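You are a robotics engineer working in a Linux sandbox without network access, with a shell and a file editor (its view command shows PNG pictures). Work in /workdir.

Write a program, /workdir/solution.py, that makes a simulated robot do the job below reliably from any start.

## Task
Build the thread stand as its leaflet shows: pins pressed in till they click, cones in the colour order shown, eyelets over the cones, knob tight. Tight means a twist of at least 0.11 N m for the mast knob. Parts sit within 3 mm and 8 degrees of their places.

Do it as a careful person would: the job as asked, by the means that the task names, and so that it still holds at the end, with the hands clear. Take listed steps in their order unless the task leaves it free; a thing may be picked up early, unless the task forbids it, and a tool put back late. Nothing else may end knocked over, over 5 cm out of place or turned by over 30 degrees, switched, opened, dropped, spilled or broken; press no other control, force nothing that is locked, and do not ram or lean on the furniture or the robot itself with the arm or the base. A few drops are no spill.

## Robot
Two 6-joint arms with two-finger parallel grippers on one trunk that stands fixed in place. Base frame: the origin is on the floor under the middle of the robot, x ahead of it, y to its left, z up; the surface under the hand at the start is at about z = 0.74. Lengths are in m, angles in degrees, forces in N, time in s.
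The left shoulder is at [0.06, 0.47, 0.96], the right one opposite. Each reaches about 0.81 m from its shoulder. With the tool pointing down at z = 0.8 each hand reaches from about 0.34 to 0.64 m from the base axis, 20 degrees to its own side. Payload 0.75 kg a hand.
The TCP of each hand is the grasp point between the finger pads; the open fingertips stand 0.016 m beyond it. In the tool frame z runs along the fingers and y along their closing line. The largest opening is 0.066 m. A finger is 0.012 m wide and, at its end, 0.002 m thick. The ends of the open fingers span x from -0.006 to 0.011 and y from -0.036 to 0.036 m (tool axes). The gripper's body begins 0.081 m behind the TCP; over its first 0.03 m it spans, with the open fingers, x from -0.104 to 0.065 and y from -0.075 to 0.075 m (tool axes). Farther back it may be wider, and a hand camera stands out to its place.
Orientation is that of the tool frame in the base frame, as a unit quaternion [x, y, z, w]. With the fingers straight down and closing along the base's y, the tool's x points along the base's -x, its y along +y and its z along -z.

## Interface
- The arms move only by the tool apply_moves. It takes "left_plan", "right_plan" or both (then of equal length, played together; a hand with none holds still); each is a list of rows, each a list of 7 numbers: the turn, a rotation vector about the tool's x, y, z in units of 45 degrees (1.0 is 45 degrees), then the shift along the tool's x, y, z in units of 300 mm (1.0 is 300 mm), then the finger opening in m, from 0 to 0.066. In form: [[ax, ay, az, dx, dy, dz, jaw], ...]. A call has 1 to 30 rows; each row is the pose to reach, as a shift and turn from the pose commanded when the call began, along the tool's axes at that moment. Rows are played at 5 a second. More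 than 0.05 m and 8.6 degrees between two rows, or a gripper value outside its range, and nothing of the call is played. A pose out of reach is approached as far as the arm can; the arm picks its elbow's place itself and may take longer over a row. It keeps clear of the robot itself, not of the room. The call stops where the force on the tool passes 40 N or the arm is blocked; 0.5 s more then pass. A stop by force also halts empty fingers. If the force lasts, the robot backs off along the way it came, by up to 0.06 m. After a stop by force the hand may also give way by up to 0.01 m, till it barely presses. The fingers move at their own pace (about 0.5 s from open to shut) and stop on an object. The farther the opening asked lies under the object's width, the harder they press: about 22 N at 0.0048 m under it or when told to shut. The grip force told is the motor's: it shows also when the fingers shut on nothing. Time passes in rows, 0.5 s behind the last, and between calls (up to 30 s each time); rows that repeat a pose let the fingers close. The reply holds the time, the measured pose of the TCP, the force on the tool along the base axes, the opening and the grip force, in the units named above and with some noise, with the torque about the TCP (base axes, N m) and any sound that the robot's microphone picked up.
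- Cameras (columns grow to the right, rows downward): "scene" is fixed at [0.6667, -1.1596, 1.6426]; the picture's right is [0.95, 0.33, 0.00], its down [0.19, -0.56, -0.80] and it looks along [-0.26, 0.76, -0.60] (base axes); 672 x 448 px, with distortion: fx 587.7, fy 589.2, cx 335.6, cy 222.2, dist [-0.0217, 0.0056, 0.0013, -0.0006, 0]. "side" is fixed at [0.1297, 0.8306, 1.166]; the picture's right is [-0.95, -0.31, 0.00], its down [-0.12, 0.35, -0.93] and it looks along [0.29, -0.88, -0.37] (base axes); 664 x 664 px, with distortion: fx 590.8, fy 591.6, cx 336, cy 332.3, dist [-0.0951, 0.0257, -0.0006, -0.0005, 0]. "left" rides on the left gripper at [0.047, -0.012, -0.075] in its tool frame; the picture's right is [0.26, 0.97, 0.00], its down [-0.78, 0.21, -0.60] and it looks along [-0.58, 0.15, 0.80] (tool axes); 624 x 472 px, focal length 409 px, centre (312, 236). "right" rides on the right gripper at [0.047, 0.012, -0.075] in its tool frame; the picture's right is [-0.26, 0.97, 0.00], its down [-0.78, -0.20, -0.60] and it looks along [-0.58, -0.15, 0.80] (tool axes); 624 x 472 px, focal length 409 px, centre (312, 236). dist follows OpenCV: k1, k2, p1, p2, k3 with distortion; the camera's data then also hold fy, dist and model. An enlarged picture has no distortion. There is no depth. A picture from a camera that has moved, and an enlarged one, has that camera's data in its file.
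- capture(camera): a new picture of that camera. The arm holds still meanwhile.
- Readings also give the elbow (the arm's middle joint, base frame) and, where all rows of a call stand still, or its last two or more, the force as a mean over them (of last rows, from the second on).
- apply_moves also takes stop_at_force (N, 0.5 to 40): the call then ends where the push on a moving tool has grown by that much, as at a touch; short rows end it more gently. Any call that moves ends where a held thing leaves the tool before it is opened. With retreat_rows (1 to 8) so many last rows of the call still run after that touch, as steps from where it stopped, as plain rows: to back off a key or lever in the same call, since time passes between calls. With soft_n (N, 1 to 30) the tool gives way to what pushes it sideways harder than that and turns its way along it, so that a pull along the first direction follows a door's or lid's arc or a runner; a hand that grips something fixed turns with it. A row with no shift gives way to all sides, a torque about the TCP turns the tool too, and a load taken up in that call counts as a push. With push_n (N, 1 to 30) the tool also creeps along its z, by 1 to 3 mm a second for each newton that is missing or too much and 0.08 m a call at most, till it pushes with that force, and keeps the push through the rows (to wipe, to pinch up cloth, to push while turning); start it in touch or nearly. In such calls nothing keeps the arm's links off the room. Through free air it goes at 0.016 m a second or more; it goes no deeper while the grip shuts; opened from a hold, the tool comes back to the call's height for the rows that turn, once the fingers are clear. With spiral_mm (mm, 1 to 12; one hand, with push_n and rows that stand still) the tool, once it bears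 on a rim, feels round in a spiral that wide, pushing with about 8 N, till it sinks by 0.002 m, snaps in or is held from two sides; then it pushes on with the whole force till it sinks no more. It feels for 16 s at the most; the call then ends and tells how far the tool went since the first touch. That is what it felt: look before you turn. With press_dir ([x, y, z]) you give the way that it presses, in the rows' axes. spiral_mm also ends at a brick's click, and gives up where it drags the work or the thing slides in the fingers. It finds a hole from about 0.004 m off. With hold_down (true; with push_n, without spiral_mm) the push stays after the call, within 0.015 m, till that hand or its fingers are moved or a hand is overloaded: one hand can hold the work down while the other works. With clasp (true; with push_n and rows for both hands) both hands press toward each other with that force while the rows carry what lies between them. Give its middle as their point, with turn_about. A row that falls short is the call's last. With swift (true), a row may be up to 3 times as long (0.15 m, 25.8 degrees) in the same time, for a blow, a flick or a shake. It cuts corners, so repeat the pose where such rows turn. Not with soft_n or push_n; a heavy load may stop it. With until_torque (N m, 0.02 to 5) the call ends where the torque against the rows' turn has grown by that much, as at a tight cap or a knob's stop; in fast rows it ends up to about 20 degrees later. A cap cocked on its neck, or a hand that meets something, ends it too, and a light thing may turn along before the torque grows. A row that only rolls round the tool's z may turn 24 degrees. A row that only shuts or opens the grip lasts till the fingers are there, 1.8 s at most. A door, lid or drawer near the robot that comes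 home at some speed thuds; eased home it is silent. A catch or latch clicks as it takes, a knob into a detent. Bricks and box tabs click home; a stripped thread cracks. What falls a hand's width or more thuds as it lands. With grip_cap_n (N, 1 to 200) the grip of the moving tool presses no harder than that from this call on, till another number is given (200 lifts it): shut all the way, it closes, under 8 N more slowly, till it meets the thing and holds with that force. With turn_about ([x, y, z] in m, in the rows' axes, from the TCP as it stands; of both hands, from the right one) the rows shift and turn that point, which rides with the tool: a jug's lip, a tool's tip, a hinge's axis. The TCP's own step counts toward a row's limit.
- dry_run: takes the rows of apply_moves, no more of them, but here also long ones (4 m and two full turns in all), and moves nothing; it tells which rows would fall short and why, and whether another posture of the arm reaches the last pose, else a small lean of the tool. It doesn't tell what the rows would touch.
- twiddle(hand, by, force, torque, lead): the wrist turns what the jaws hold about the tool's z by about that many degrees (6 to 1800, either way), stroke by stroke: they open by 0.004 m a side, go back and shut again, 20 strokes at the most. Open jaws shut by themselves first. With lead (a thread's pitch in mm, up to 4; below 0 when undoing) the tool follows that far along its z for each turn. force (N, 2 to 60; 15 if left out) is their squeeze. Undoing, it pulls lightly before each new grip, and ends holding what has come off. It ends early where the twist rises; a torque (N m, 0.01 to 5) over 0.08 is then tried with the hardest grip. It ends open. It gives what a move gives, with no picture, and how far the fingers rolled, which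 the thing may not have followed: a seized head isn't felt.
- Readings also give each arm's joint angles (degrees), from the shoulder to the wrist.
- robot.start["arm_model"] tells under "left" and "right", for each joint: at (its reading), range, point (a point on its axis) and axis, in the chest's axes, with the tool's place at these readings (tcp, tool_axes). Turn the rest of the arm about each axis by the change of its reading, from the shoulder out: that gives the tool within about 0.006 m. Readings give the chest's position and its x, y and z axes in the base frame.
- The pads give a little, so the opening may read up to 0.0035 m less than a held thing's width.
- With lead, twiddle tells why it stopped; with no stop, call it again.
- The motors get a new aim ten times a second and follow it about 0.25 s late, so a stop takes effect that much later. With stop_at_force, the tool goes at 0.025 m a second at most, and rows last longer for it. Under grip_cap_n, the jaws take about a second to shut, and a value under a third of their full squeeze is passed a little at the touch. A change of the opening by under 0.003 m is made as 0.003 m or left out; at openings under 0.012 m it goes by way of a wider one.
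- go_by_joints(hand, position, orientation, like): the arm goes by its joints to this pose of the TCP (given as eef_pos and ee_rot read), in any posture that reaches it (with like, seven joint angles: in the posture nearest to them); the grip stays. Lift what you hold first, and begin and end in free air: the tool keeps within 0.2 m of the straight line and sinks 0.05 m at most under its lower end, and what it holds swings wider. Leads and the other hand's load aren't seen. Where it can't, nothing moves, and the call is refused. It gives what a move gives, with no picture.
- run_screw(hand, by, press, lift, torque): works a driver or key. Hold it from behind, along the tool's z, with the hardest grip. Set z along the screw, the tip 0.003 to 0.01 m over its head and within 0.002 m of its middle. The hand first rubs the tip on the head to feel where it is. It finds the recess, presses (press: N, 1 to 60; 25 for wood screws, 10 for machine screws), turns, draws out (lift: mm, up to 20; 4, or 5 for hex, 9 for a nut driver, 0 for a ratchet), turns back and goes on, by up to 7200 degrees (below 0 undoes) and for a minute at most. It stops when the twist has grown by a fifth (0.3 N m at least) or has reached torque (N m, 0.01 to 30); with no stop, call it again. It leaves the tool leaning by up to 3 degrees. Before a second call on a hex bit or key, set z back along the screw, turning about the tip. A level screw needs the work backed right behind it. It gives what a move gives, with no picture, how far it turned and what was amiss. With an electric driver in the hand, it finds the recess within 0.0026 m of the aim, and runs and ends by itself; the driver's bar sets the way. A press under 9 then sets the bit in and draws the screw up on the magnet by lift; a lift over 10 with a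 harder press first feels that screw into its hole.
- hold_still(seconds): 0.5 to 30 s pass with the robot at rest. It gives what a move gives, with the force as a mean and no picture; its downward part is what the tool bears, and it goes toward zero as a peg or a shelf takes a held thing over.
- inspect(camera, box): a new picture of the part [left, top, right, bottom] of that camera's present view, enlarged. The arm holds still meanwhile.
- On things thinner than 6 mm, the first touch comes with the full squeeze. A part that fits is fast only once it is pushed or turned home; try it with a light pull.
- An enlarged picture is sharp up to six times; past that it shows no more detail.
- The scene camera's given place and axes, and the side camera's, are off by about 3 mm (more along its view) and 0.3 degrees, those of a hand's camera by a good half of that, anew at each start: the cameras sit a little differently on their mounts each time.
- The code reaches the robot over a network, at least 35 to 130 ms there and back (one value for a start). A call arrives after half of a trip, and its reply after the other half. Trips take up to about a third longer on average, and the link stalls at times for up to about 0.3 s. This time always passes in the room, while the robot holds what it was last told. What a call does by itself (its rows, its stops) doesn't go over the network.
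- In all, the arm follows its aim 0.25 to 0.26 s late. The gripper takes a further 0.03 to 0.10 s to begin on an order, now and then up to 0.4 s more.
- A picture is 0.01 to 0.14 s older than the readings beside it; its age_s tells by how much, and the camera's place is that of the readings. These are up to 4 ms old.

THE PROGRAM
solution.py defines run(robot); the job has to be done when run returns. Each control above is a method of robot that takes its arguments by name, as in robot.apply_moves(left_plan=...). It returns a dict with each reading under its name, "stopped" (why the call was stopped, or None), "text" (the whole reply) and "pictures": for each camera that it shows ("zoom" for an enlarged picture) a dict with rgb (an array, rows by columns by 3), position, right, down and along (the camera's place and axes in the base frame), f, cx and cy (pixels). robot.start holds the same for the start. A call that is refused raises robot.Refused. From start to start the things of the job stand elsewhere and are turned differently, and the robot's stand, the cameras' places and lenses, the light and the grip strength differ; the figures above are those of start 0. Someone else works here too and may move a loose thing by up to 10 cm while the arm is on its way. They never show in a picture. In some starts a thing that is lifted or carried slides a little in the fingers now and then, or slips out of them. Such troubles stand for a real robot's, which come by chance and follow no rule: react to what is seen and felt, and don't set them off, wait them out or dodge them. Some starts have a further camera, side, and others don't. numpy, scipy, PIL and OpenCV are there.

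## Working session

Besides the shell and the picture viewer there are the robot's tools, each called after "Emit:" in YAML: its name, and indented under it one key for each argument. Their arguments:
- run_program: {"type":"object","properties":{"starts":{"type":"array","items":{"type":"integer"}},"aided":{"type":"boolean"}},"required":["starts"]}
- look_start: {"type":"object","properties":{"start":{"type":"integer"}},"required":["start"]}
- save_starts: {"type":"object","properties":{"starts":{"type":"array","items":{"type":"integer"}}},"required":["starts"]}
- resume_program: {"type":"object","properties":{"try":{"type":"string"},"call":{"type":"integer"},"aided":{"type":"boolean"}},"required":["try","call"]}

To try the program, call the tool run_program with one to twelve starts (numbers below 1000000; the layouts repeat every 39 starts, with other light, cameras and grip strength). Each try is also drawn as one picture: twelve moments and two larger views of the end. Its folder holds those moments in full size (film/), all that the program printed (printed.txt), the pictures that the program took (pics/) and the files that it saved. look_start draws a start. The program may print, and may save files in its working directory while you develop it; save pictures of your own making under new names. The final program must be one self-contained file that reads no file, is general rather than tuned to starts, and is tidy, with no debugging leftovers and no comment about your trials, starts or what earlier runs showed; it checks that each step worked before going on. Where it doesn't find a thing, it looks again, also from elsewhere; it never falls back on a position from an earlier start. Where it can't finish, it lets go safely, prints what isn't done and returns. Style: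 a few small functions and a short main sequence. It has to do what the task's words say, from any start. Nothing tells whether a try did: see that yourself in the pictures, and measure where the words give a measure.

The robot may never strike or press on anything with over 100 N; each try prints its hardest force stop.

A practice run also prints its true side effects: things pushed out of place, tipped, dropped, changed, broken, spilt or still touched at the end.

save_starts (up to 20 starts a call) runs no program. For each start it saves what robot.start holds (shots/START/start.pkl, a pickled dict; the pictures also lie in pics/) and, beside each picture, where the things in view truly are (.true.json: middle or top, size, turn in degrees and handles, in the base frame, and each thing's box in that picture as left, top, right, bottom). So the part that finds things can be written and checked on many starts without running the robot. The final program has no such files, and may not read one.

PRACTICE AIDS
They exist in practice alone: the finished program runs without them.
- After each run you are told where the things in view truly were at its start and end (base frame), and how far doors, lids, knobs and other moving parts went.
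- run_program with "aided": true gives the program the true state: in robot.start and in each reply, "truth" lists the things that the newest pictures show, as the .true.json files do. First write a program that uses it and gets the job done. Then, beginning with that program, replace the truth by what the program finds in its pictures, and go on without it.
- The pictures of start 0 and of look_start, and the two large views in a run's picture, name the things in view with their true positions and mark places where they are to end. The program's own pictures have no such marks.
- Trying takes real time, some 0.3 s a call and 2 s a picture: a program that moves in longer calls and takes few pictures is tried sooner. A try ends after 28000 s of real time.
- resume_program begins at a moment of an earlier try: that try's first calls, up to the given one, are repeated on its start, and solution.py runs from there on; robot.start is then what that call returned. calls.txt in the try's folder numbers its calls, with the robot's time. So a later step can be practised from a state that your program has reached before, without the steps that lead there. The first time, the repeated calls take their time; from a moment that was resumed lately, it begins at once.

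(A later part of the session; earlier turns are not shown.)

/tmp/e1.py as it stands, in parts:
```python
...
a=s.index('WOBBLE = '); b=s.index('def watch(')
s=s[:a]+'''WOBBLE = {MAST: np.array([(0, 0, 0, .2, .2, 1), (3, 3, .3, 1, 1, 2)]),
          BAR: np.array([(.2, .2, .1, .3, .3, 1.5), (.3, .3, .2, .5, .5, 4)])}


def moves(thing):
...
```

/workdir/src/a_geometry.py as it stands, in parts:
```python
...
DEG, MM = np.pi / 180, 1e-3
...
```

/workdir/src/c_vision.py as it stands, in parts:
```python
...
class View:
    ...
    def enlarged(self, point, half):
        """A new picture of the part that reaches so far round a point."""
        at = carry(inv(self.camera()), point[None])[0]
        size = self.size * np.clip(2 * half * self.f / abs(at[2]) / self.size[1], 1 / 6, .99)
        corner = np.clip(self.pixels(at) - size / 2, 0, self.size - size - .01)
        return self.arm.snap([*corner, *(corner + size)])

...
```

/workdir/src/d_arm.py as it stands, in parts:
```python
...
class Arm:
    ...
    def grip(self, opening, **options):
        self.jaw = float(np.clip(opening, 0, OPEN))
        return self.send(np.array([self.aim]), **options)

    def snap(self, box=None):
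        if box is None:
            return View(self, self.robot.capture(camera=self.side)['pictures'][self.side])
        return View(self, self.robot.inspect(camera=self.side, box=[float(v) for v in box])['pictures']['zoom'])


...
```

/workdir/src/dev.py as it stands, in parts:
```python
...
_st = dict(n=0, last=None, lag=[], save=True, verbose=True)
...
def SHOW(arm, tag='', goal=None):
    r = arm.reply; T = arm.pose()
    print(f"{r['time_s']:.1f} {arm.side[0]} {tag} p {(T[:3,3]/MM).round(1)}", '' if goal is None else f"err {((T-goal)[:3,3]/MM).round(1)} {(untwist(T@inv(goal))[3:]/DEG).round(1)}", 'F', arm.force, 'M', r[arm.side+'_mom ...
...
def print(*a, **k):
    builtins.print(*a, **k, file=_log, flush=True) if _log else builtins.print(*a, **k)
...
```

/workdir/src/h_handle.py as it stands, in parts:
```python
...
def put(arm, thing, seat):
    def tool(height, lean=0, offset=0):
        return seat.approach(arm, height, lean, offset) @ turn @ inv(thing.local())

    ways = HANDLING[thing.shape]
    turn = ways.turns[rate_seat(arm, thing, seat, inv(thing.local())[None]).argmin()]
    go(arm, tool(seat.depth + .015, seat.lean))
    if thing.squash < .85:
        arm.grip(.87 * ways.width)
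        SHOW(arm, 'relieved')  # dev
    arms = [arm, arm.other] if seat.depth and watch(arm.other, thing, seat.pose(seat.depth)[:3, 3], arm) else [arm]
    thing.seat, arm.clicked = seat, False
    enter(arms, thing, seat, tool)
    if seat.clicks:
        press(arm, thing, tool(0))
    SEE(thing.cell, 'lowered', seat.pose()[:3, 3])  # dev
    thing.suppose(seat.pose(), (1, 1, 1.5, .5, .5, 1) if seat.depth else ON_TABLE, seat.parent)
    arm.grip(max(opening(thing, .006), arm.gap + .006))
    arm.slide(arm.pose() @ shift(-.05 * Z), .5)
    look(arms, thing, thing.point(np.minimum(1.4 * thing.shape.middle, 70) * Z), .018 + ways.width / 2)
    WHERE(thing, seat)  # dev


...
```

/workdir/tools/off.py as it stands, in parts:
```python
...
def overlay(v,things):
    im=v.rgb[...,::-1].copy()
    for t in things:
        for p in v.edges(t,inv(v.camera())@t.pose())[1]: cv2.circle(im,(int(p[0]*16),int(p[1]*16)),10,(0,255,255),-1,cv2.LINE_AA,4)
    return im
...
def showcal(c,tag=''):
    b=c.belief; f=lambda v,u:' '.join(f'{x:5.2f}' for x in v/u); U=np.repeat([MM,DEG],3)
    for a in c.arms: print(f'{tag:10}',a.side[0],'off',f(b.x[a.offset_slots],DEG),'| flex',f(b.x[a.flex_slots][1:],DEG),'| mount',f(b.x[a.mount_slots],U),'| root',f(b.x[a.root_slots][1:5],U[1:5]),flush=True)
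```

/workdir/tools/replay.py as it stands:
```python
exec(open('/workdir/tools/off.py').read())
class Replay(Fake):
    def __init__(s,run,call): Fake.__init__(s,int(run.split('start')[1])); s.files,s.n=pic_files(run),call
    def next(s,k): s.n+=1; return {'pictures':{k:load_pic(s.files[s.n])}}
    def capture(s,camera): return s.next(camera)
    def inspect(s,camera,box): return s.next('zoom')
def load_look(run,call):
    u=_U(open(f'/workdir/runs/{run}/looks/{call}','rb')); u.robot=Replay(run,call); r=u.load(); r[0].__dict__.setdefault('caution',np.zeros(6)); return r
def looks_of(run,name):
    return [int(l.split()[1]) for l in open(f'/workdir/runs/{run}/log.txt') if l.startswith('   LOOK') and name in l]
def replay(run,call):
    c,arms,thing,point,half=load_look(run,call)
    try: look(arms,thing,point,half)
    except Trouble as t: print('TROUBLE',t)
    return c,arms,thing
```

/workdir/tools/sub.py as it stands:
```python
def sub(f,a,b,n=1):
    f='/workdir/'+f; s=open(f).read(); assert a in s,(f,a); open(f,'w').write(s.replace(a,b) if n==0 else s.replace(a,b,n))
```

```bash
cd /workdir; awk '/STEP 5/{p=1} p' runs/057_start14/log.txt | grep -v "locate base\|adopt" | cut -c1-175 | head -90
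```

```text
STEP 5 mast cpu 141 wall 970
PLAN mast at [ 537. -286.  744.] right cost 5.5 tilt 70 off 0 relay [-140. -350.    6.]
   LOOK 191 mast
   locate rack [0 0] [5. 0.] own [ 2.7 -3.7 -0.2 -0.  -0.   8.1]
   locate rack [0 0] [5. 0.] own [ 2.7 -3.7 -0.2 -0.  -0.   8.1]
   locate rack [0 0] [5. 0.] own [ 2.7 -3.7 -0.2 -0.  -0.   8.1]
   locate rack [0 0] [5. 0.] own [ 2.7 -3.7 -0.2 -0.  -0.   8.1]
   locate mast [0.83 0.75] [149. 151.] own [ 0.3 -1.   0.1 -0.1 -0.1 -2.9]
344.4 r settle p [ 536.2 -297.4  878.6] err [1.2 0.7 2.3] [ 0.2 -0.5 -0.1] F [-3.3  0.   1.6] M [0.04, 0.1, 0.07] gap 0.0274 0.1  
345.9 r lower 2.7 p [ 534.5 -297.9  866.5] err [-0.5  0.2  2.7] [-0.  -0.2  0.2] F [-2.2  0.2  2.2] M [0.06, 0.08, -0.05] gap 0.0274 0.1  
346.7 r lower -1.5 p [ 533.8 -298.2  862.3] err [-1.3 -0.1 -1.5] [-0.   0.2  0.2] F [-5.1  0.8  1.5] M [0.06, 0.08, 0.02] gap 0.0274 0.0  
347.7 r gripped p [ 534.2 -298.3  862.1]  F [-4.    0.54  1.83] M [0.02, 0.04, 0.08] gap 0.0114 24.1  
348.9 r ease 38.8 p [ 532.7 -298.6  868.3] err [ -1.5  -0.3 -38.8] [-0.2  0.3  0.1] F [ 6.3  0.4 -5.9] M [0.02, -0.19, -0.11] gap 0.0113 23.8  
350.1 r ease 30.4 p [ 533.1 -298.7  876.7] err [ -1.1  -0.4 -30.4] [-0.3  0.5  0. ] F [ 1.7 -0.4 -3.9] M [-0.06, -0.02, -0.07] gap 0.0113 23.8  
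351.3 r ease 22.6 p [ 533.2 -298.3  884.5] err [ -1.   -0.1 -22.6] [-0.1  0.3  0.1] F [ 2.2  0.1 -4.4] M [-0.07, -0.07, -0.02] gap 0.0113 24.3  
352.5 r ease 14.6 p [ 532.4 -298.6  892.5] err [ -1.8  -0.4 -14.6] [-0.2  0.6  0.2] F [ 1.2  0.4 -4.9] M [-0.05, -0.06, -0.08] gap 0.0113 23.8  
353.7 r ease 7.1 p [ 533.2 -298.3  900. ] err [-1.  -0.  -7.1] [-0.1  0.3  0.1] F [ 2.4  0.5 -4.1] M [-0.12, -0.02, -0.02] gap 0.0113 24.5  
354.7 r ease 4.1 p [ 533. -298.  903.] err [-1.3  0.3 -4.1] [0.2 0.7 0.3] F [-1.   0.6 -4.6] M [-0.04, -0.12, -0.08] gap 0.0113 24.1  
355.8 r ease 4.1 p [ 532.6 -298.3  902.6] err [-1.7 -0.  -4.5] [-0.1  0.4  0. ] F [ 5.7 -0.9 -4. ] M [0.06, 0.0, -0.02] gap 0.0113 23.3  
358.0 r ease 3.0 p [ 531.2 -298.8  904.1] err [-3.  -0.5 -3. ] [-0.   0.4  0.4] F [ 3.2 -1.6 -3.4] M [0.06, -0.01, 0.03] gap 0.0113 24.2  
   LOOK 207 mast
   locate mast [0.93 0.96] [95. 70.] own [-0.3 -1.6  6.9  4.2  5.9  2.5]
   where mast [-18.9   2.9  -1.2] lean [ 5.9 -0.9] yaw -4.5 sd [1.46 0.46 3.01] own [-0.3 -1.6  6.9  4.2  5.9  2.5]
365.8 r settle p [299.1 -92.5 785.2] err [-1.6 -1.5 -2.4] [-0.5  0.2  0.4] F [0.7 0.  0.7] M [-0.06, 0.05, 0.1] gap 0.0113 23.8  
   LOOK 210 mast
   locate mast [0.99 0.95] [58. 77.] own [-0.5 -1.9  7.5  4.6  3.2  2.5]
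   where mast [-14.7   0.6  -1.5] lean [-2.3  0.4] yaw -0.1 sd [1.56 0.45 3.65] own [-0.5 -1.9  7.5  4.6  3.2  2.5]
368.4 r settle p [300.  -90.2 774.8] err [-0.6 -0.3 -0.8] [ 0.3 -0.1 -0.1] F [1.8 0.7 1.5] M [-0.06, 0.03, 0.05] gap 0.0113 24.4  
369.2 r lower 0.7 p [299.9 -90.6 773.3] err [-0.6 -0.7  0.7] [-0.3  0.1 -0.1] F [-4.  -6.9  0.5] M [0.06, -0.02, -0.09] gap 0.0113 24.1  
370.0 r eased p [298.7 -90.6 773. ] err [-1.8 -0.8  0.4] [-0.3  0.5 -0.1] F [-0.8 -1.8 -1.6] M [0.07, -0.07, -0.03] gap 0.0113 24.3  
   LOOK 217 mast
   locate mast [0.89 0.91] [207.  61.] own [-4.4  4.9 -0.1 -0.1 -0.  -0.5]
   where mast [0.1 4.4 4.9] lean [ 0.1 -0.5] yaw -0.0 sd [0.24 0.43 1.24] own [-4.4  4.9 -0.1 -0.1 -0.  -0.5]
PLAN mast at [ 298. -206.  745.] left cost 1.7 tilt 62 off 0 goal [60.  0.  4.]
   LOOK 221 mast
   locate mast [0.78 0.81] [285. 149.] own [-4.4  3.  -0.1 -0.1  0.3 -0.6]
384.7 l settle p [302.8 -86.3 770.8] err [5.  0.1 2.9] [-0.2 -0.1  0.1] F [-4.6  6.6  1.8] M [0.07, 0.01, -0.05] gap 0.0278 0.1  
386.3 l settle p [297.2 -87.7 767.6] err [-0.5 -1.3 -0.3] [ 0.1 -0.1 -0.1] F [-4.4  6.7  2.1] M [0.11, 0.03, -0.02] gap 0.0278 0.0  
387.7 l lower 1.4 p [297.2 -85.8 756.8] err [-0.6  0.6  1.4] [-0.2 -0.1  0.2] F [ 0.3 -2.5  1.9] M [0.09, 0.0, 0.0] gap 0.0278 0.1  
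388.7 l gripped p [297.1 -85.7 756.3]  F [-0.15 -0.51  3.18] M [0.11, -0.01, -0.11] gap 0.0113 24.2  
   watch right merit 2.35 az -155 el 15 dist 0.26
   LOOK 231 mast
   locate mast [0.89 0.69 0.73 0.66] [196. 143.  50.  51.] own [-0.6 -1.6 -1.  -1.2  0.3 -0.7]
   watch right merit 1.86 az -88 el 22 dist 0.28
   where mast [-3.4  0.5 31.9] lean [-8.2 -8.8] yaw -87.4 sd [0.26 0.19 0.24] own [-0.6 -1.6 -1.  -1.2  0.3 -0.7]
   where mast [-4.7 -0.1 32.2] lean [-8.  -8.7] yaw -87.4 sd [0.15 0.16 0.22] own [-1.2 -1.7 -1.7 -1.2  0.2 -0.8]
424.0 l settle p [484.6 137.3 884. ] err [-1.3  1.5  0. ] [-0.2 -0.   0. ] F [ 0.1 -0.8  3.7] M [-0.02, -0.04, -0.04] gap 0.0113 24.0  
425.8 l settle p [484.8 134.8 883.7] err [-1.1 -1.  -0.3] [0.1 0.3 0.1] F [-0.4 -0.5  2.8] M [0.04, 0.11, -0.04] gap 0.0113 23.7  
427.6 l settle p [486.1 137.5 883.9] err [ 0.2  1.6 -0.1] [ 0.4 -0.1 -0.1] F [0.1 0.3 2.4] M [0.06, -0.01, -0.07] gap 0.0113 24.4  
429.4 l settle p [486.1 137.  883.9] err [ 0.3  1.2 -0. ] [-0.1  0.1 -0.1] F [0.5 0.2 3.5] M [0.14, 0.08, 0.02] gap 0.0113 24.7  
439.0 l lower 10.2 p [502.7 147.1 884.1] err [ 2.7 -3.1 10.2] [-1.3 -0.6  0.1] F [-6.9  1.2  7.1] M [-0.05, 0.13, 0.04] gap 0.0113 24.1  
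440.2 l lower 10.1 p [503.6 147.6 884. ] err [ 3.6 -2.6 10.1] [-1.5 -0.5  0.6] F [ 4.2 -1.3 10.4] M [0.0, 0.11, -0.07] gap 0.0113 24.4  
441.4 l lower 10.1 p [503.6 147.5 884. ] err [ 3.6 -2.7 10.1] [-1.5 -0.2  0.7] F [ 0.3 -0.3 11.7] M [-0.25, -0.06, 0.03] gap 0.0113 24.1  
442.2 l eased p [503.6 147.6 884.3] err [ 3.6 -2.6 10.4] [-1.3  0.   0.8] F [-2.5 -0.2 -1. ] M [-0.05, -0.01, 0.08] gap 0.0113 23.4  
   LOOK 249 mast
   locate mast [0.92 0.77 0.77 0.86] [212. 107.  44.  68.] own [ 2.8 -1.3 -1.4 -3.1  3.2 -1.5]
   watch right merit 2.29 az -177 el 20 dist 0.26
   where mast [ 4.3  2.  17.1] lean [-0.3 -1.7] yaw -87.2 sd [0.15 1.14 0.49] own [ 2.8 -1.3 -1.4 -3.1  3.2 -1.5]
   where mast [ 4.2  3.3 16.6] lean [-0.2 -2.9] yaw -87.2 sd [0.14 0.17 0.15] own [ 3.1 -1.2 -0.2 -3.1  4.4 -1.6]
   LOOK 257 mast
   locate mast [0.84 0.76 0.81 0.82] [159. 125.  37.  67.] own [ 4.9 -1.   1.1 -3.6  4.6 -1.7]
   watch right merit 2.15 az -87 el 24 dist 0.28
   where mast [ 0.9  0.  27.2] lean [-8.7 -8.7] yaw -88.9 sd [0.27 0.15 0.19] own [ 4.9 -1.   1.1 -3.6  4.6 -1.7]
   where mast [-0.2 -0.1 27.5] lean [-8.5 -8.7] yaw -89.0 sd [0.16 0.15 0.17] own [ 4.3 -1.1  0.4 -3.5  4.6 -1.7]
466.8 l settle p [484.5 134.8 887.6] err [-0.8 -0.6 -1.3] [ 0.4  0.  -0.1] F [ 1.1 -0.5  1.4] M [0.02, 0.03, -0.07] gap 0.0113 24.2  
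476.2 l lower 3.5 p [500.5 149.  882.4] err [ 0.2 -1.5  3.5] [-0.5 -0.1 -0.2] F [-7.2  1.5  3.1] M [-0.01, 0.06, 0.16] gap 0.0113 23.9  
477.0 l lower 3.4 p [500.6 149.1 882.4] err [ 0.3 -1.4  3.4] [-0.7 -0.1 -0.2] F [-0.2  0.3  5.6] M [0.12, 0.2, -0.03] gap 0.0113 24.1  
478.1 l lower 3.3 p [500.7 149.3 882.2] err [ 0.5 -1.2  3.3] [-0.7 -0.1 -0.1] F [ 1.1 -0.9  6.4] M [-0.02, 0.02, 0.06] gap 0.0113 24.4  
478.9 l eased p [500.2 149.4 882.8] err [ 0.  -1.1  3.9] [-0.8 -0.1 -0.3] F [-2.1  0.5 -0.5] M [0.1, 0.0, 0.03] gap 0.0113 23.5  
   LOOK 271 mast
   locate mast [0.85 0.64 0.64 0.81] [205. 141.  62.  89.] own [-0.2  0.1  7.8 -4.6  5.6 -2.6]
   watch right merit 2.26 az -172 el 21 dist 0.26
   where mast [ 0.3 -9.9 15.9] lean [ 0.1 -0.1] yaw -88.9 sd [0.15 0.87 0.41] own [-0.2  0.1  7.8 -4.6  5.6 -2.6]
   where mast [  0.3 -10.9  16.3] lean [ 0.1 -0.5] yaw -88.9 sd [0.14 0.26 0.3 ] own [-0.9  0.3  9.1 -4.6  6.  -2.6]
   LOOK 279 mast
   locate mast [0.48 0.82 0.41 0.72] [227. 123.  53.  53.] own [-1.5  0.2  9.6 -5.3  6.3 -2.7]
   locate mast [0.   0.72 0.48 0.6 ] [227. 123.  53.  53.] own [-0.7 -0.1  7.  -4.4 10.7 -3. ]
   locate mast [0.92 0.67 0.86 0.71] [227. 123.  53.  53.] own [ 4.  -1.  -0.6 -9.8  6.4 -4.7]
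   watch right merit 2.07 az -79 el 22 dist 0.31
   where mast [ 2.5 11.7 30.6] lean [-8.8 -8.6] yaw -83.6 sd [0.27 0.16 0.18] own [ 4.  -1.  -0.6 -9.8  6.4 -4.7]
   where mast [ 2.5 11.7 30.6] lean [-8.8 -8.6] yaw -83.6 sd [0.26 0.16 0.18] own [ 4.1 -1.  -0.6 -9.8  6.4 -4.7]
504.5 l settle p [482.8 132.5 898.7] err [-0.3  1.  -1.4] [-0.  -0.1  0.1] F [ 2.1 -0.4  1.7] M [0.03, 0.07, -0.07] gap 0.0113 24.4  
   LOOK 287 mast
   locate mast [0.67 0.77 0.73 0.86] [234. 179.  63.  82.] own [ 2.8 -1.4 -1.8 -6.1  6.5 -3.2]
   watch right merit 2.47 az -165 el 19 dist 0.23
   where mast [-1.7  1.2 33.2] lean [-8.3 -8.5] yaw -93.4 sd [0.19 0.65 0.26] own [ 2.8 -1.4 -1.8 -6.1  6.5 -3.2]
   where mast [-1.6  1.  33.3] lean [-8.3 -8.4] yaw -94.5 sd [0.15 0.17 0.17] own [ 2.7 -1.4 -1.7 -5.1  6.4 -2.8]
518.0 l settle p [483.  132.8 898.6] err [0.1 1.3 0.3] [-0.1 -0.1 -0.4] F [0.6 0.1 1.8] M [0.05, 0.04, -0.06] gap 0.0113 23.7  
   LOOK 296 mast
   locate mast [0.79 0.72 0.77 0.64] [147.  94.  47.  53.] own [ 4.8 -1.2  0.7 -1.7  6.4 -0.7]
```

```bash
cd /workdir; cat > /tmp/pad.py <<'E'
import re,glob,collections
rows=[]
for f in sorted(glob.glob('runs/05[4567]_*/log.txt')):
    run=f.split('/')[1]
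    if run[:3]=='057' and int(run.split('start')[1]) in (21,60,6,45,10,49): continue
    cur=None
    for l in open(f):
        if l.startswith('PLAN') or l.startswith('STEP'):
            cur=None
            if l.startswith('PLAN felt pad') and 'tilt' in l: cur=dict(run=run,g=None,h=[],F=[],looks=0,t=0,goal='goal' in l); rows.append(cur)
        if cur is None: continue
        m=re.search(r'gap ([\d.]+) ([\d.]+)',l)
        if m and 'gripped' in l: cur['g']=(float(m.group(1))*1e3,float(m.group(2)))
        elif m and cur['g'] and ('settle' in l or 'lower' in l): cur['h'].append(float(m.group(1))*1e3); cur['F'].append(float(m.group(2)))
        if l.startswith('   where'): cur['looks']+=1
        if l.startswith('Trying'): cur['t']+=1
import numpy as np
R=[r for r in rows if r['h'] and r['goal']]
for lo,hi in [(0,45),(45,46.5),(46.5,48),(48,49),(49,50),(50,51),(51,52),(52,60)]:
    S=[r for r in R if lo<=r['h'][0]<hi]
    if S: print(lo,hi,len(S),'F',round(np.mean([r['F'][0] for r in S]),1),'grip',round(np.mean([r['g'][0] for r in S]),1),'looks',[r['looks'] for r in S],'troubles',sum(r['t']>0 for r in S))
for r in R:
    if r['h'][0]<48.5: print(r['run'],r['g'],r['h'][0],r['h'][-1],r['F'][:3],r['looks'],r['t'])
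E
python /tmp/pad.py
```

```text
45 46.5 2 F 4.4 grip 50.3 looks [3, 7] troubles 1
46.5 48 16 F 3.6 grip 50.7 looks [3, 5, 3, 3, 3, 3, 12, 3, 3, 3, 3, 3, 3, 3, 3, 3] troubles 1
48 49 24 F 3.5 grip 51.6 looks [3, 3, 3, 3, 3, 3, 3, 3, 3, 3, 3, 7, 3, 3, 3, 3, 3, 3, 3, 3, 3, 3, 3, 3] troubles 2
49 50 38 F 3.2 grip 51.3 looks [3, 3, 3, 3, 3, 3, 3, 3, 3, 3, 3, 3, 3, 3, 3, 3, 3, 3, 3, 3, 3, 3, 3, 3, 3, 3, 3, 3, 3, 3, 3, 3, 3, 3, 3, 3, 3, 3] troubles 0
50 51 35 F 3.1 grip 53.2 looks [3, 3, 3, 3, 3, 3, 3, 3, 3, 3, 3, 3, 3, 4, 5, 3, 3, 3, 3, 3, 3, 3, 3, 3, 3, 3, 3, 3, 3, 3, 3, 3, 3, 3, 3] troubles 1
51 52 32 F 3.0 grip 53.0 looks [3, 3, 3, 5, 3, 3, 3, 3, 3, 3, 3, 3, 3, 3, 3, 3, 3, 5, 3, 3, 3, 3, 3, 3, 1, 3, 3, 3, 3, 3, 3, 3] troubles 2
52 60 8 F 3.0 grip 52.8 looks [3, 1, 3, 3, 3, 3, 3, 3] troubles 1
054_start52 (52.3, 3.8) 47.5 47.7 [3.8, 3.8, 4.6] 3 0
054_start52 (51.8, 3.8) 48.300000000000004 48.300000000000004 [3.1, 3.0, 2.9] 3 0
054_start66 (49.5, 5.5) 46.5 47.7 [4.3, 4.3, 4.1] 5 0
054_start69 (49.7, 2.8) 48.2 48.2 [2.7, 3.4, 2.5] 3 0
054_start69 (49.7, 2.0) 48.4 48.2 [2.8, 2.6, 3.4] 3 0
054_start70 (51.2, 4.2) 48.0 48.5 [3.2, 3.4, 6.1] 3 0
054_start70 (51.2, 7.1) 47.9 47.9 [2.7, 3.5, 2.8] 3 0
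054_start71 (49.8, 3.0) 47.800000000000004 47.800000000000004 [2.8, 2.9, 2.7] 3 0
054_start71 (49.4, 6.6) 47.6 47.6 [3.3, 3.0, 3.7] 3 0
054_start72 (48.599999999999994, 7.2) 46.9 46.9 [3.5, 3.5, 3.7] 3 0
054_start73 (52.400000000000006, 4.2) 47.6 47.6 [3.2, 3.4, 3.2] 12 1
054_start73 (52.400000000000006, 4.3) 48.300000000000004 48.300000000000004 [3.5, 2.6, 2.5] 3 1
054_start73 (52.0, 2.7) 47.300000000000004 47.6 [3.3, 4.3, 6.6] 3 0
054_start73 (53.400000000000006, 4.0) 48.300000000000004 48.300000000000004 [3.6, 3.6, 3.7] 3 0
054_start74 (51.8, 3.5) 48.300000000000004 48.300000000000004 [4.0, 3.7, 3.7] 3 0
054_start74 (51.8, 3.6) 48.099999999999994 48.099999999999994 [3.2, 3.4, 3.7] 3 0
054_start74 (52.400000000000006, 4.5) 48.300000000000004 48.300000000000004 [3.5, 3.3, 3.4] 3 0
054_start75 (49.099999999999994, 6.1) 46.1 47.5 [4.2, 5.0, 4.7] 3 0
054_start75 (48.099999999999994, 2.9) 48.099999999999994 48.099999999999994 [2.6, 2.5, 2.7] 3 0
054_start75 (52.400000000000006, 5.4) 48.2 49.3 [3.7, 3.9, 4.0] 7 0
055_start81 (50.7, 6.2) 47.300000000000004 47.300000000000004 [4.1, 4.2, 4.6] 3 0
055_start87 (52.1, 4.0) 47.9 48.599999999999994 [3.2, 3.3, 3.6] 3 0
055_start87 (52.1, 3.1) 47.1 47.1 [3.8, 3.9, 3.2] 3 0
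055_start87 (52.1, 4.3) 46.699999999999996 47.1 [3.7, 3.4, 4.3] 3 0
055_start92 (52.2, 5.5) 48.2 49.6 [4.5, 4.2, 8.7] 3 0
055_start97 (49.3, 7.5) 47.6 47.9 [4.1, 4.2, 4.9] 3 0
056_start101 (52.2, 3.8) 48.2 47.9 [3.1, 3.6, 3.0] 3 0
056_start106 (49.7, 4.7) 47.9 47.9 [3.5, 3.0, 3.6] 3 0
056_start106 (50.8, 3.1) 47.199999999999996 47.9 [4.2, 4.1, 4.1] 3 0
056_start135 (48.5, 5.6) 47.7 48.2 [3.4, 3.8, 3.7] 3 0
056_start137 (50.3, 6.1) 48.099999999999994 48.300000000000004 [3.1, 3.1, 3.6] 3 1
056_start137 (51.9, 4.7) 48.099999999999994 48.099999999999994 [3.7, 3.2, 3.7] 3 0
056_start138 (51.6, 2.9) 46.199999999999996 46.199999999999996 [4.6, 4.4, 3.6] 7 1
057_start28 (51.9, 4.1) 48.4 48.4 [3.7, 4.0, 3.7] 3 0
057_start28 (52.3, 4.7) 48.4 48.4 [3.4, 3.8, 3.6] 3 0
```

```bash
cd /workdir; awk '/STEP 5/{p=1} p' runs/057_start14/log.txt | grep -v "locate base\|adopt" | cut -c1-185 | sed -n '90,175p'
```

```text
   locate mast [0.79 0.72 0.77 0.64] [147.  94.  47.  53.] own [ 4.8 -1.2  0.7 -1.7  6.4 -0.7]
   watch right merit 2.06 az -88 el 21 dist 0.28
   where mast [ 1.8 -0.2 30.5] lean [-9.  -8.2] yaw -93.7 sd [0.4  0.18 0.2 ] own [ 4.8 -1.2  0.7 -1.7  6.4 -0.7]
   where mast [ 1.1 -0.4 31.1] lean [-8.8 -8.2] yaw -93.8 sd [0.16 0.15 0.15] own [ 3.9 -1.2  0.4 -1.6  6.3 -0.7]
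531.1 l settle p [484.5 136.2 888. ] err [-1.2  0.  -0.3] [0.2 0.3 0. ] F [0.2 0.7 0.9] M [-0.01, 0.02, -0.08] gap 0.0113 23.8  
533.0 l settle p [485.5 135.6 888.3] err [-0.2 -0.6  0. ] [-0.   0.1 -0. ] F [0.5 0.2 0.9] M [0.04, 0.05, -0.04] gap 0.0113 24.0  
   LOOK 307 mast
   locate mast [0.85 0.65 0.79 0.59] [179. 133.  60.  85.] own [ 6.7 -1.2  3.  -2.2  6.3 -0.6]
   watch right merit 2.43 az -174 el 19 dist 0.24
   where mast [ 0.3 -4.2  8.7] lean [-0.6  0.1] yaw -89.5 sd [0.15 1.2  1.15] own [ 6.7 -1.2  3.  -2.2  6.3 -0.6]
   where mast [ 0.   0.2 10.7] lean [-0.5 -1.4] yaw -89.7 sd [0.14 0.17 1.  ] own [ 5.3 -1.3  1.1 -2.   7.8 -0.7]
553.3 l lower 1.4 p [500.7 151.1 871.9] err [ 0.4 -0.3  1.4] [ 0.1 -0.3  0. ] F [-6.8  1.6  1.9] M [0.1, 0.02, 0.05] gap 0.0113 23.9  
   LOOK 317 mast
   locate mast [0.7  0.75 0.94 0.73] [194. 164.  95.  57.] own [ 0.1 -0.  -0.5 -0.  -0.  -0.9]
   where mast [ 0.1 -0.  -0.5] lean [-0.  0.] yaw -0.9 sd [0.42 0.17 0.7 ] own [ 0.1 -0.  -0.5 -0.  -0.  -0.9]
STATE s5 call 323
STEP 6 guide bar cpu 185 wall 1425
PLAN guide bar at [328. 329. 740.] left cost 0.5 tilt 12 off -2 goal [  0.   0. 200.]
   LOOK 324 guide bar
   locate guide bar [0.55 0.  ] [202. 113.] own [-3.5  4.7  0.2  0.  -0.1  0.6]
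   locate guide bar [0.   0.72] [202. 113.] own [-6.1 -3.4 -0.   0.   0.   1.9]
   locate guide bar [0.83 0.  ] [202. 113.] own [-2.7 24.1  0.2  0.  -0.1  0.6]
   locate guide bar [0.   0.73] [202. 113.] own [-6.3 -5.5 -0.5  0.   0.2  1.9]
578.7 l settle p [322.7 352.6 771.6] err [-1.9 -0.3 -1.1] [ 0.2  0.3 -0.1] F [ 1.6 -0.4  2.1] M [-0.01, 0.02, -0.05] gap 0.0343 0.0  
580.4 l settle p [324.9 353.2 771.7] err [ 0.3  0.3 -1. ] [-0.   0.  -0.2] F [ 1.3 -1.1  2.7] M [0.0, 0.07, -0.01] gap 0.0343 0.1  
581.8 l lower -0.8 p [324.3 352.8 759.3] err [-0.3 -0.  -0.8] [-0.2  0.1  0.3] F [1.  0.7 2.6] M [0.01, 0.07, 0.0] gap 0.0343 0.0  
582.8 l gripped p [323.6 352.9 758.8]  F [1.18 0.02 1.98] M [-0.02, -0.13, 0.03] gap 0.0173 24.0  
   watch right merit 1.88 az -103 el 23 dist 0.26
   LOOK 333 guide bar
   locate mast [0.64 0.   0.42 0.  ] [152.  24.  46.   6.] own [ 0.1  0.1  0.  -0.1 -0.  -2.6]
   locate mast [0.6  0.71 0.   0.71] [152.  24.  46.   6.] own [ 0.4 -0.   0.   0.4 -1.4  2.5]
   locate mast [0.64 0.   0.41 0.  ] [152.  24.  46.   6.] own [ 1.3  1.6  0.   0.3 -0.2 -2.7]
   locate mast [0.57 0.92 0.41 0.79] [152.  24.  46.   6.] own [ 1.9 -2.3  0.1  2.  -1.6  1.8]
   locate guide bar [0.43 0.   0.   0.  ] [173. 152. 131.  85.] own [-3.7  0.1  2.3 -1.4  0.1 -0.6]
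   locate guide bar [0.   0.48 0.   0.67] [173. 152. 131.  85.] own [ 0.3 -0.8 -5.  -1.6  7.5 -1.3]
   locate guide bar [0.   0.51 0.   0.69] [173. 152. 131.  85.] own [ 30.   -1.8 -15.4  -1.6   4.9  -1.3]
   locate guide bar [0.   0.41 0.   0.63] [173. 152. 131.  85.] own [ 3.8 -1.  -7.1 -1.6  5.7 -1.3]
   where guide bar [ 3.  15.3 43.8] lean [-0.  -5.1] yaw 0.1 sd [0.16 1.02 0.59] own [ 0.3 -0.8 -5.  -1.6  7.5 -1.3]
603.2 l settle p [497.7 127.5 999.6] err [ 2.2 -0.6  0.9] [ 0.   0.1 -0.2] F [10.5 -6.7  1.7] M [0.0, 0.03, 0.04] gap 0.0173 24.0  
   LOOK 338 guide bar
   locate mast [0.5  0.86 0.   0.91] [136.  17.  48.  15.] own [ 1.7 -1.6  0.2  2.  -1.6  1.9]
   locate mast [0.5  0.92 0.   0.9 ] [136.  17.  48.  15.] own [ 1.7 -2.1  0.3  2.3 -1.6  2.3]
   locate mast [0.55 0.   0.   0.  ] [136.  17.  48.  15.] own [-0.   4.3  0.1  1.  -0.3 -1.2]
   locate mast [0.41 0.95 0.54 0.89] [136.  17.  48.  15.] own [ 1.  -6.2 -0.1  3.4 -1.4  1.8]
   locate guide bar [0.   0.57 0.   0.61] [200. 155. 120.  83.] own [-0.7 -1.2 -5.2 -1.7  5.3 -0.9]
   locate guide bar [0.   0.52 0.   0.65] [200. 155. 120.  83.] own [ 0.6 -1.2 -4.4 -1.7  7.6 -1. ]
   locate guide bar [0.6  0.47 0.62 0.54] [200. 155. 120.  83.] own [-15.4  -0.8   2.2  -1.1   0.3  -1.1]
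   locate guide bar [0.   0.51 0.   0.67] [200. 155. 120.  83.] own [ 0.6 -1.2 -4.4 -1.7  7.6 -1. ]
   where guide bar [  2.7 -15.8  37.3] lean [0.9 7.5] yaw -1.0 sd [0.17 0.53 0.48] own [-15.4  -0.8   2.2  -1.1   0.3  -1.1]
613.3 l settle p [ 494.7  141.2 1004.3] err [-0.5 -1.6  1.5] [ 0.1  0.  -0.2] F [ 7.4 -5.8  1. ] M [0.01, 0.06, 0.02] gap 0.0172 23.9  
   LOOK 343 guide bar
   locate mast [0.45 0.97 0.4  0.73] [134.  14.  51.   0.] own [ 2.3 -1.2  0.6  3.4 -2.1  2.6]
   locate mast [0.49 0.   0.42 0.  ] [134.  14.  51.   0.] own [ 1.7 -1.6  0.5  2.4 -1.3 -0.1]
   locate mast [0.66 0.   0.53 0.  ] [134.  14.  51.   0.] own [-0.3  5.1  0.4  0.4  0.1 -1.6]
   locate mast [0.   0.94 0.49 1.  ] [134.  14.  51.   0.] own [ 3.  -4.4  0.5  4.7 -2.4  2.1]
   locate guide bar [0.57 0.   0.52 0.41] [225. 119. 132.  77.] own [-13.3  -0.8   3.5  -0.7   0.7  -1.1]
   locate guide bar [0.45 0.4  0.   0.67] [225. 119. 132.  77.] own [-14.6  -0.9  -0.6  -1.7   6.4  -0.9]
   locate guide bar [0.62 0.   0.6  0.  ] [225. 119. 132.  77.] own [-20.4  -2.4   2.6  -0.   -0.   -0.8]
   locate guide bar [0.47 0.42 0.   0.69] [225. 119. 132.  77.] own [-13.1  -0.9  -0.9  -1.7   6.6  -0.9]
   where guide bar [ 2.5  6.4 37.9] lean [0.8 0.4] yaw -0.2 sd [0.16 0.61 0.45] own [-13.3  -0.8   3.5  -0.7   0.7  -1.1]
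622.6 l settle p [493.8 137.4 991.6] err [ 0.4 -0.2 -1. ] [ 0.1 -0.4  0.1] F [ 9.1 -6.9  1.8] M [-0.03, 0.08, 0.06] gap 0.0172 24.3  
624.2 l settle p [494.5 138.6 993.7] err [1.1 1.  1.1] [-0.2  0.1  0.3] F [ 9.5 -6.7  2.6] M [-0.04, 0.1, 0.05] gap 0.0172 23.3  
625.8 l settle p [492.4 137.8 991.3] err [-1.   0.2 -1.3] [ 0.   0.1 -0.1] F [10.1 -6.8  1.1] M [-0.05, 0.1, 0.08] gap 0.0172 23.6  
627.4 l settle p [493.2 135.8 995.3] err [-0.2 -1.8  2.7] [-0.2 -0.2 -0. ] F [ 8.6 -5.5  1.4] M [-0.04, 0.07, 0.05] gap 0.0172 23.7  
628.8 l lower 3.7 p [493.7 137.7 985.3] err [0.3 0.1 3.7] [-0.3 -0.4 -0.1] F [10.2 -5.9  2.9] M [-0.03, 0.02, 0.02] gap 0.0172 23.8  
629.6 l lower 3.6 p [493.8 137.6 985.2] err [0.4 0.  3.6] [-0.4 -0.4  0.4] F [ 2.1 -0.7  7.1] M [-0.03, -0.04, -0.05] gap 0.0172 23.9  
630.4 l lower 3.4 p [493.7 138.3 985.1] err [0.3 0.7 3.4] [-0.  -0.3 -0.2] F [-7.9  4.9  0.9] M [-0.09, -0.03, 0.07] gap 0.0172 23.3  
631.3 l lower 3.4 p [493.9 136.2 985.1] err [ 0.5 -1.4  3.5] [-0.5 -0.3  0.3] F [ 3.5 -2.3 12.6] M [0.06, -0.07, -0.05] gap 0.0172 23.7  
632.1 l eased p [493.2 136.4 986.1] err [-0.2 -1.2  4.5] [-0.4 -0.3  0.1] F [-5.6  3.5 -2.5] M [-0.01, 0.03, 0.02] gap 0.0172 24.1  
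   LOOK 356 guide bar
   locate mast [0.43 0.   0.   0.  ] [62. 26. 30.  0.] own [ 2.  -1.   0.7  3.6 -1.8 -0.6]
   locate mast [0.59 0.   0.   0.  ] [62. 26. 30.  0.] own [ 2.1 -1.6  0.7  3.  -2.1  2.2]
   locate mast [0.68 0.   0.68 0.  ] [62. 26. 30.  0.] own [-0.6  4.5  0.6  1.8 -0.2 -2.3]
   locate mast [0.65 0.   0.   0.  ] [62. 26. 30.  0.] own [-4.8  3.   0.5  2.2  0.8  1.8]
   locate guide bar [0.71 0.   0.73 0.65] [182. 112. 185. 102.] own [-18.6  -0.4   1.5  -0.7   0.1  -1.1]
   locate guide bar [0.48 0.42 0.57 0.74] [182. 112. 185. 102.] own [-11.4  -0.5  -0.1  -1.8  -0.6  -0.6]
   locate guide bar [0.69 0.   0.68 0.67] [182. 112. 185. 102.] own [-19.2  -0.4   1.6  -0.6  -0.   -1. ]
   locate guide bar [0.   0.48 0.   0.73] [182. 112. 185. 102.] own [-10.6  -0.6  -2.4  -1.9   6.3  -0.7]
   where guide bar [ 0.   1.2 22.1] lean [-1.2  1.2] yaw 0.2 sd [0.27 0.87 0.43] own [-11.4  -0.5  -0.1  -1.8  -0.6  -0.6]
   LOOK 361 guide bar
   locate mast [0.41 0.85 0.   0.88] [117.  76.  35.   0.] own [ 2.5 -2.1  1.   3.5 -2.4  2.4]
   locate mast [0.41 0.   0.   0.  ] [117.  76.  35.   0.] own [ 2.3 -1.   0.8  3.5 -1.7  1. ]
   locate mast [0.63 0.   0.43 0.  ] [117.  76.  35.   0.] own [ 0.1  6.8  0.9  2.4 -0.3 -2.2]
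   locate mast [0.47 0.97 0.   0.98] [117.  76.  35.   0.] own [ 3.8 -3.4  1.   2.4 -2.6  2.2]
   locate guide bar [0.63 0.   0.63 0.68] [206. 166. 119.  88.] own [-14.5  -0.7   0.7  -1.2   0.4  -0.8]
   locate guide bar [0.49 0.46 0.58 0.68] [206. 166. 119.  88.] own [-13.2  -0.8   0.1  -1.8  -0.5  -0.5]
```

```bash
cd /workdir; cat > /tmp/ed5.py <<'E'
exec(open('tools/sub.py').read())
H='src/h_handle.py'
sub(H,'''    if thing.squash < .85:
        arm.grip(.87 * ways.width)
        SHOW(arm, 'relieved')  # dev
''','')
E
python /tmp/ed5.py; cat > /tmp/t4.py <<'E'
exec(open('/workdir/tools/replay.py').read())
_st.update(save=False,verbose=False,adopt=False,locate=True)
run='057_start14'; ims=[]
for call in (324,333):
    c,arms,thing,point,half=load_look(run,call)
    views=[a.snap() for a in arms[::-1]]; views+=[v.enlarged(point,half) for v in views]
    for v in views: ims.append(cv2.resize(cv2.convertScaleAbs((overlay(v,[thing,c.mast])/255.)**.75*255),(520,393)))
    print((thing.point()/MM).round(1)); showcal(c)
cv2.imwrite('view/a.png',np.vstack([np.hstack(ims[:3]),np.hstack(ims[3:])]))
E
OMP_NUM_THREADS=1 python /tmp/t4.py; grep "truth" runs/057_start14/log.txt | cut -c1-150
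```

```text
[328.3 329.5 740.3]
           l off -0.12 -0.21 -0.09  1.70  1.32 -1.56 | flex  0.02  0.05  0.00 -0.06 -0.07 | mount -0.48  2.23 -2.04 -0.04  0.04 -0.18 | root -0.38 -0.67  0.14  0.10
           r off  0.80  0.03 -0.02 -1.21 -0.32  0.80 | flex  0.00 -0.03 -0.23 -0.01  0.00 | mount  1.11 -0.00 -4.96  0.11 -0.02 -0.02 | root  2.67 -1.08 -0.25 -0.01
[496.3 142.1 983.3]
           l off -0.12 -0.22 -0.00  1.70  1.34 -1.56 | flex  0.01  0.03  0.01 -0.04 -0.07 | mount -0.46  2.25 -1.98 -0.03  0.04 -0.18 | root -0.41 -0.76  0.15  0.10
           r off  0.80  0.03 -0.02 -1.21 -0.32  0.80 | flex  0.00 -0.02 -0.23 -0.01  0.00 | mount  1.11  0.01 -4.97  0.11 -0.02 -0.02 | root  2.67 -1.11 -0.25 -0.02
   truth [('guide bar', [0.455, 0.179, 0.973], [0.28, 0.076, 0.012], -76.0)]
   truth [('guide bar', [0.449, 0.182, 0.987], [0.28, 0.076, 0.012], -72.0)]
   truth [('guide bar', [0.473, 0.109, 0.98], [0.28, 0.076, 0.012], -69.0)]
   truth [('guide bar', [0.477, 0.109, 0.97], [0.28, 0.076, 0.012], -69.0)]
   truth [('guide bar', [0.476, 0.109, 0.984], [0.28, 0.076, 0.012], -69.0)]
   truth [('guide bar', [0.479, 0.116, 0.984], [0.28, 0.076, 0.012], -71.0)]
   truth [('guide bar', [0.474, 0.123, 0.959], [0.28, 0.076, 0.012], -70.0)]
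   truth [('guide bar', [0.474, 0.119, 0.983], [0.28, 0.076, 0.012], -68.0)]
   truth [('guide bar', [0.476, 0.119, 0.984], [0.28, 0.076, 0.012], -69.0)]
   truth [('guide bar', [0.474, 0.119, 0.985], [0.28, 0.076, 0.012], -70.0)]
```

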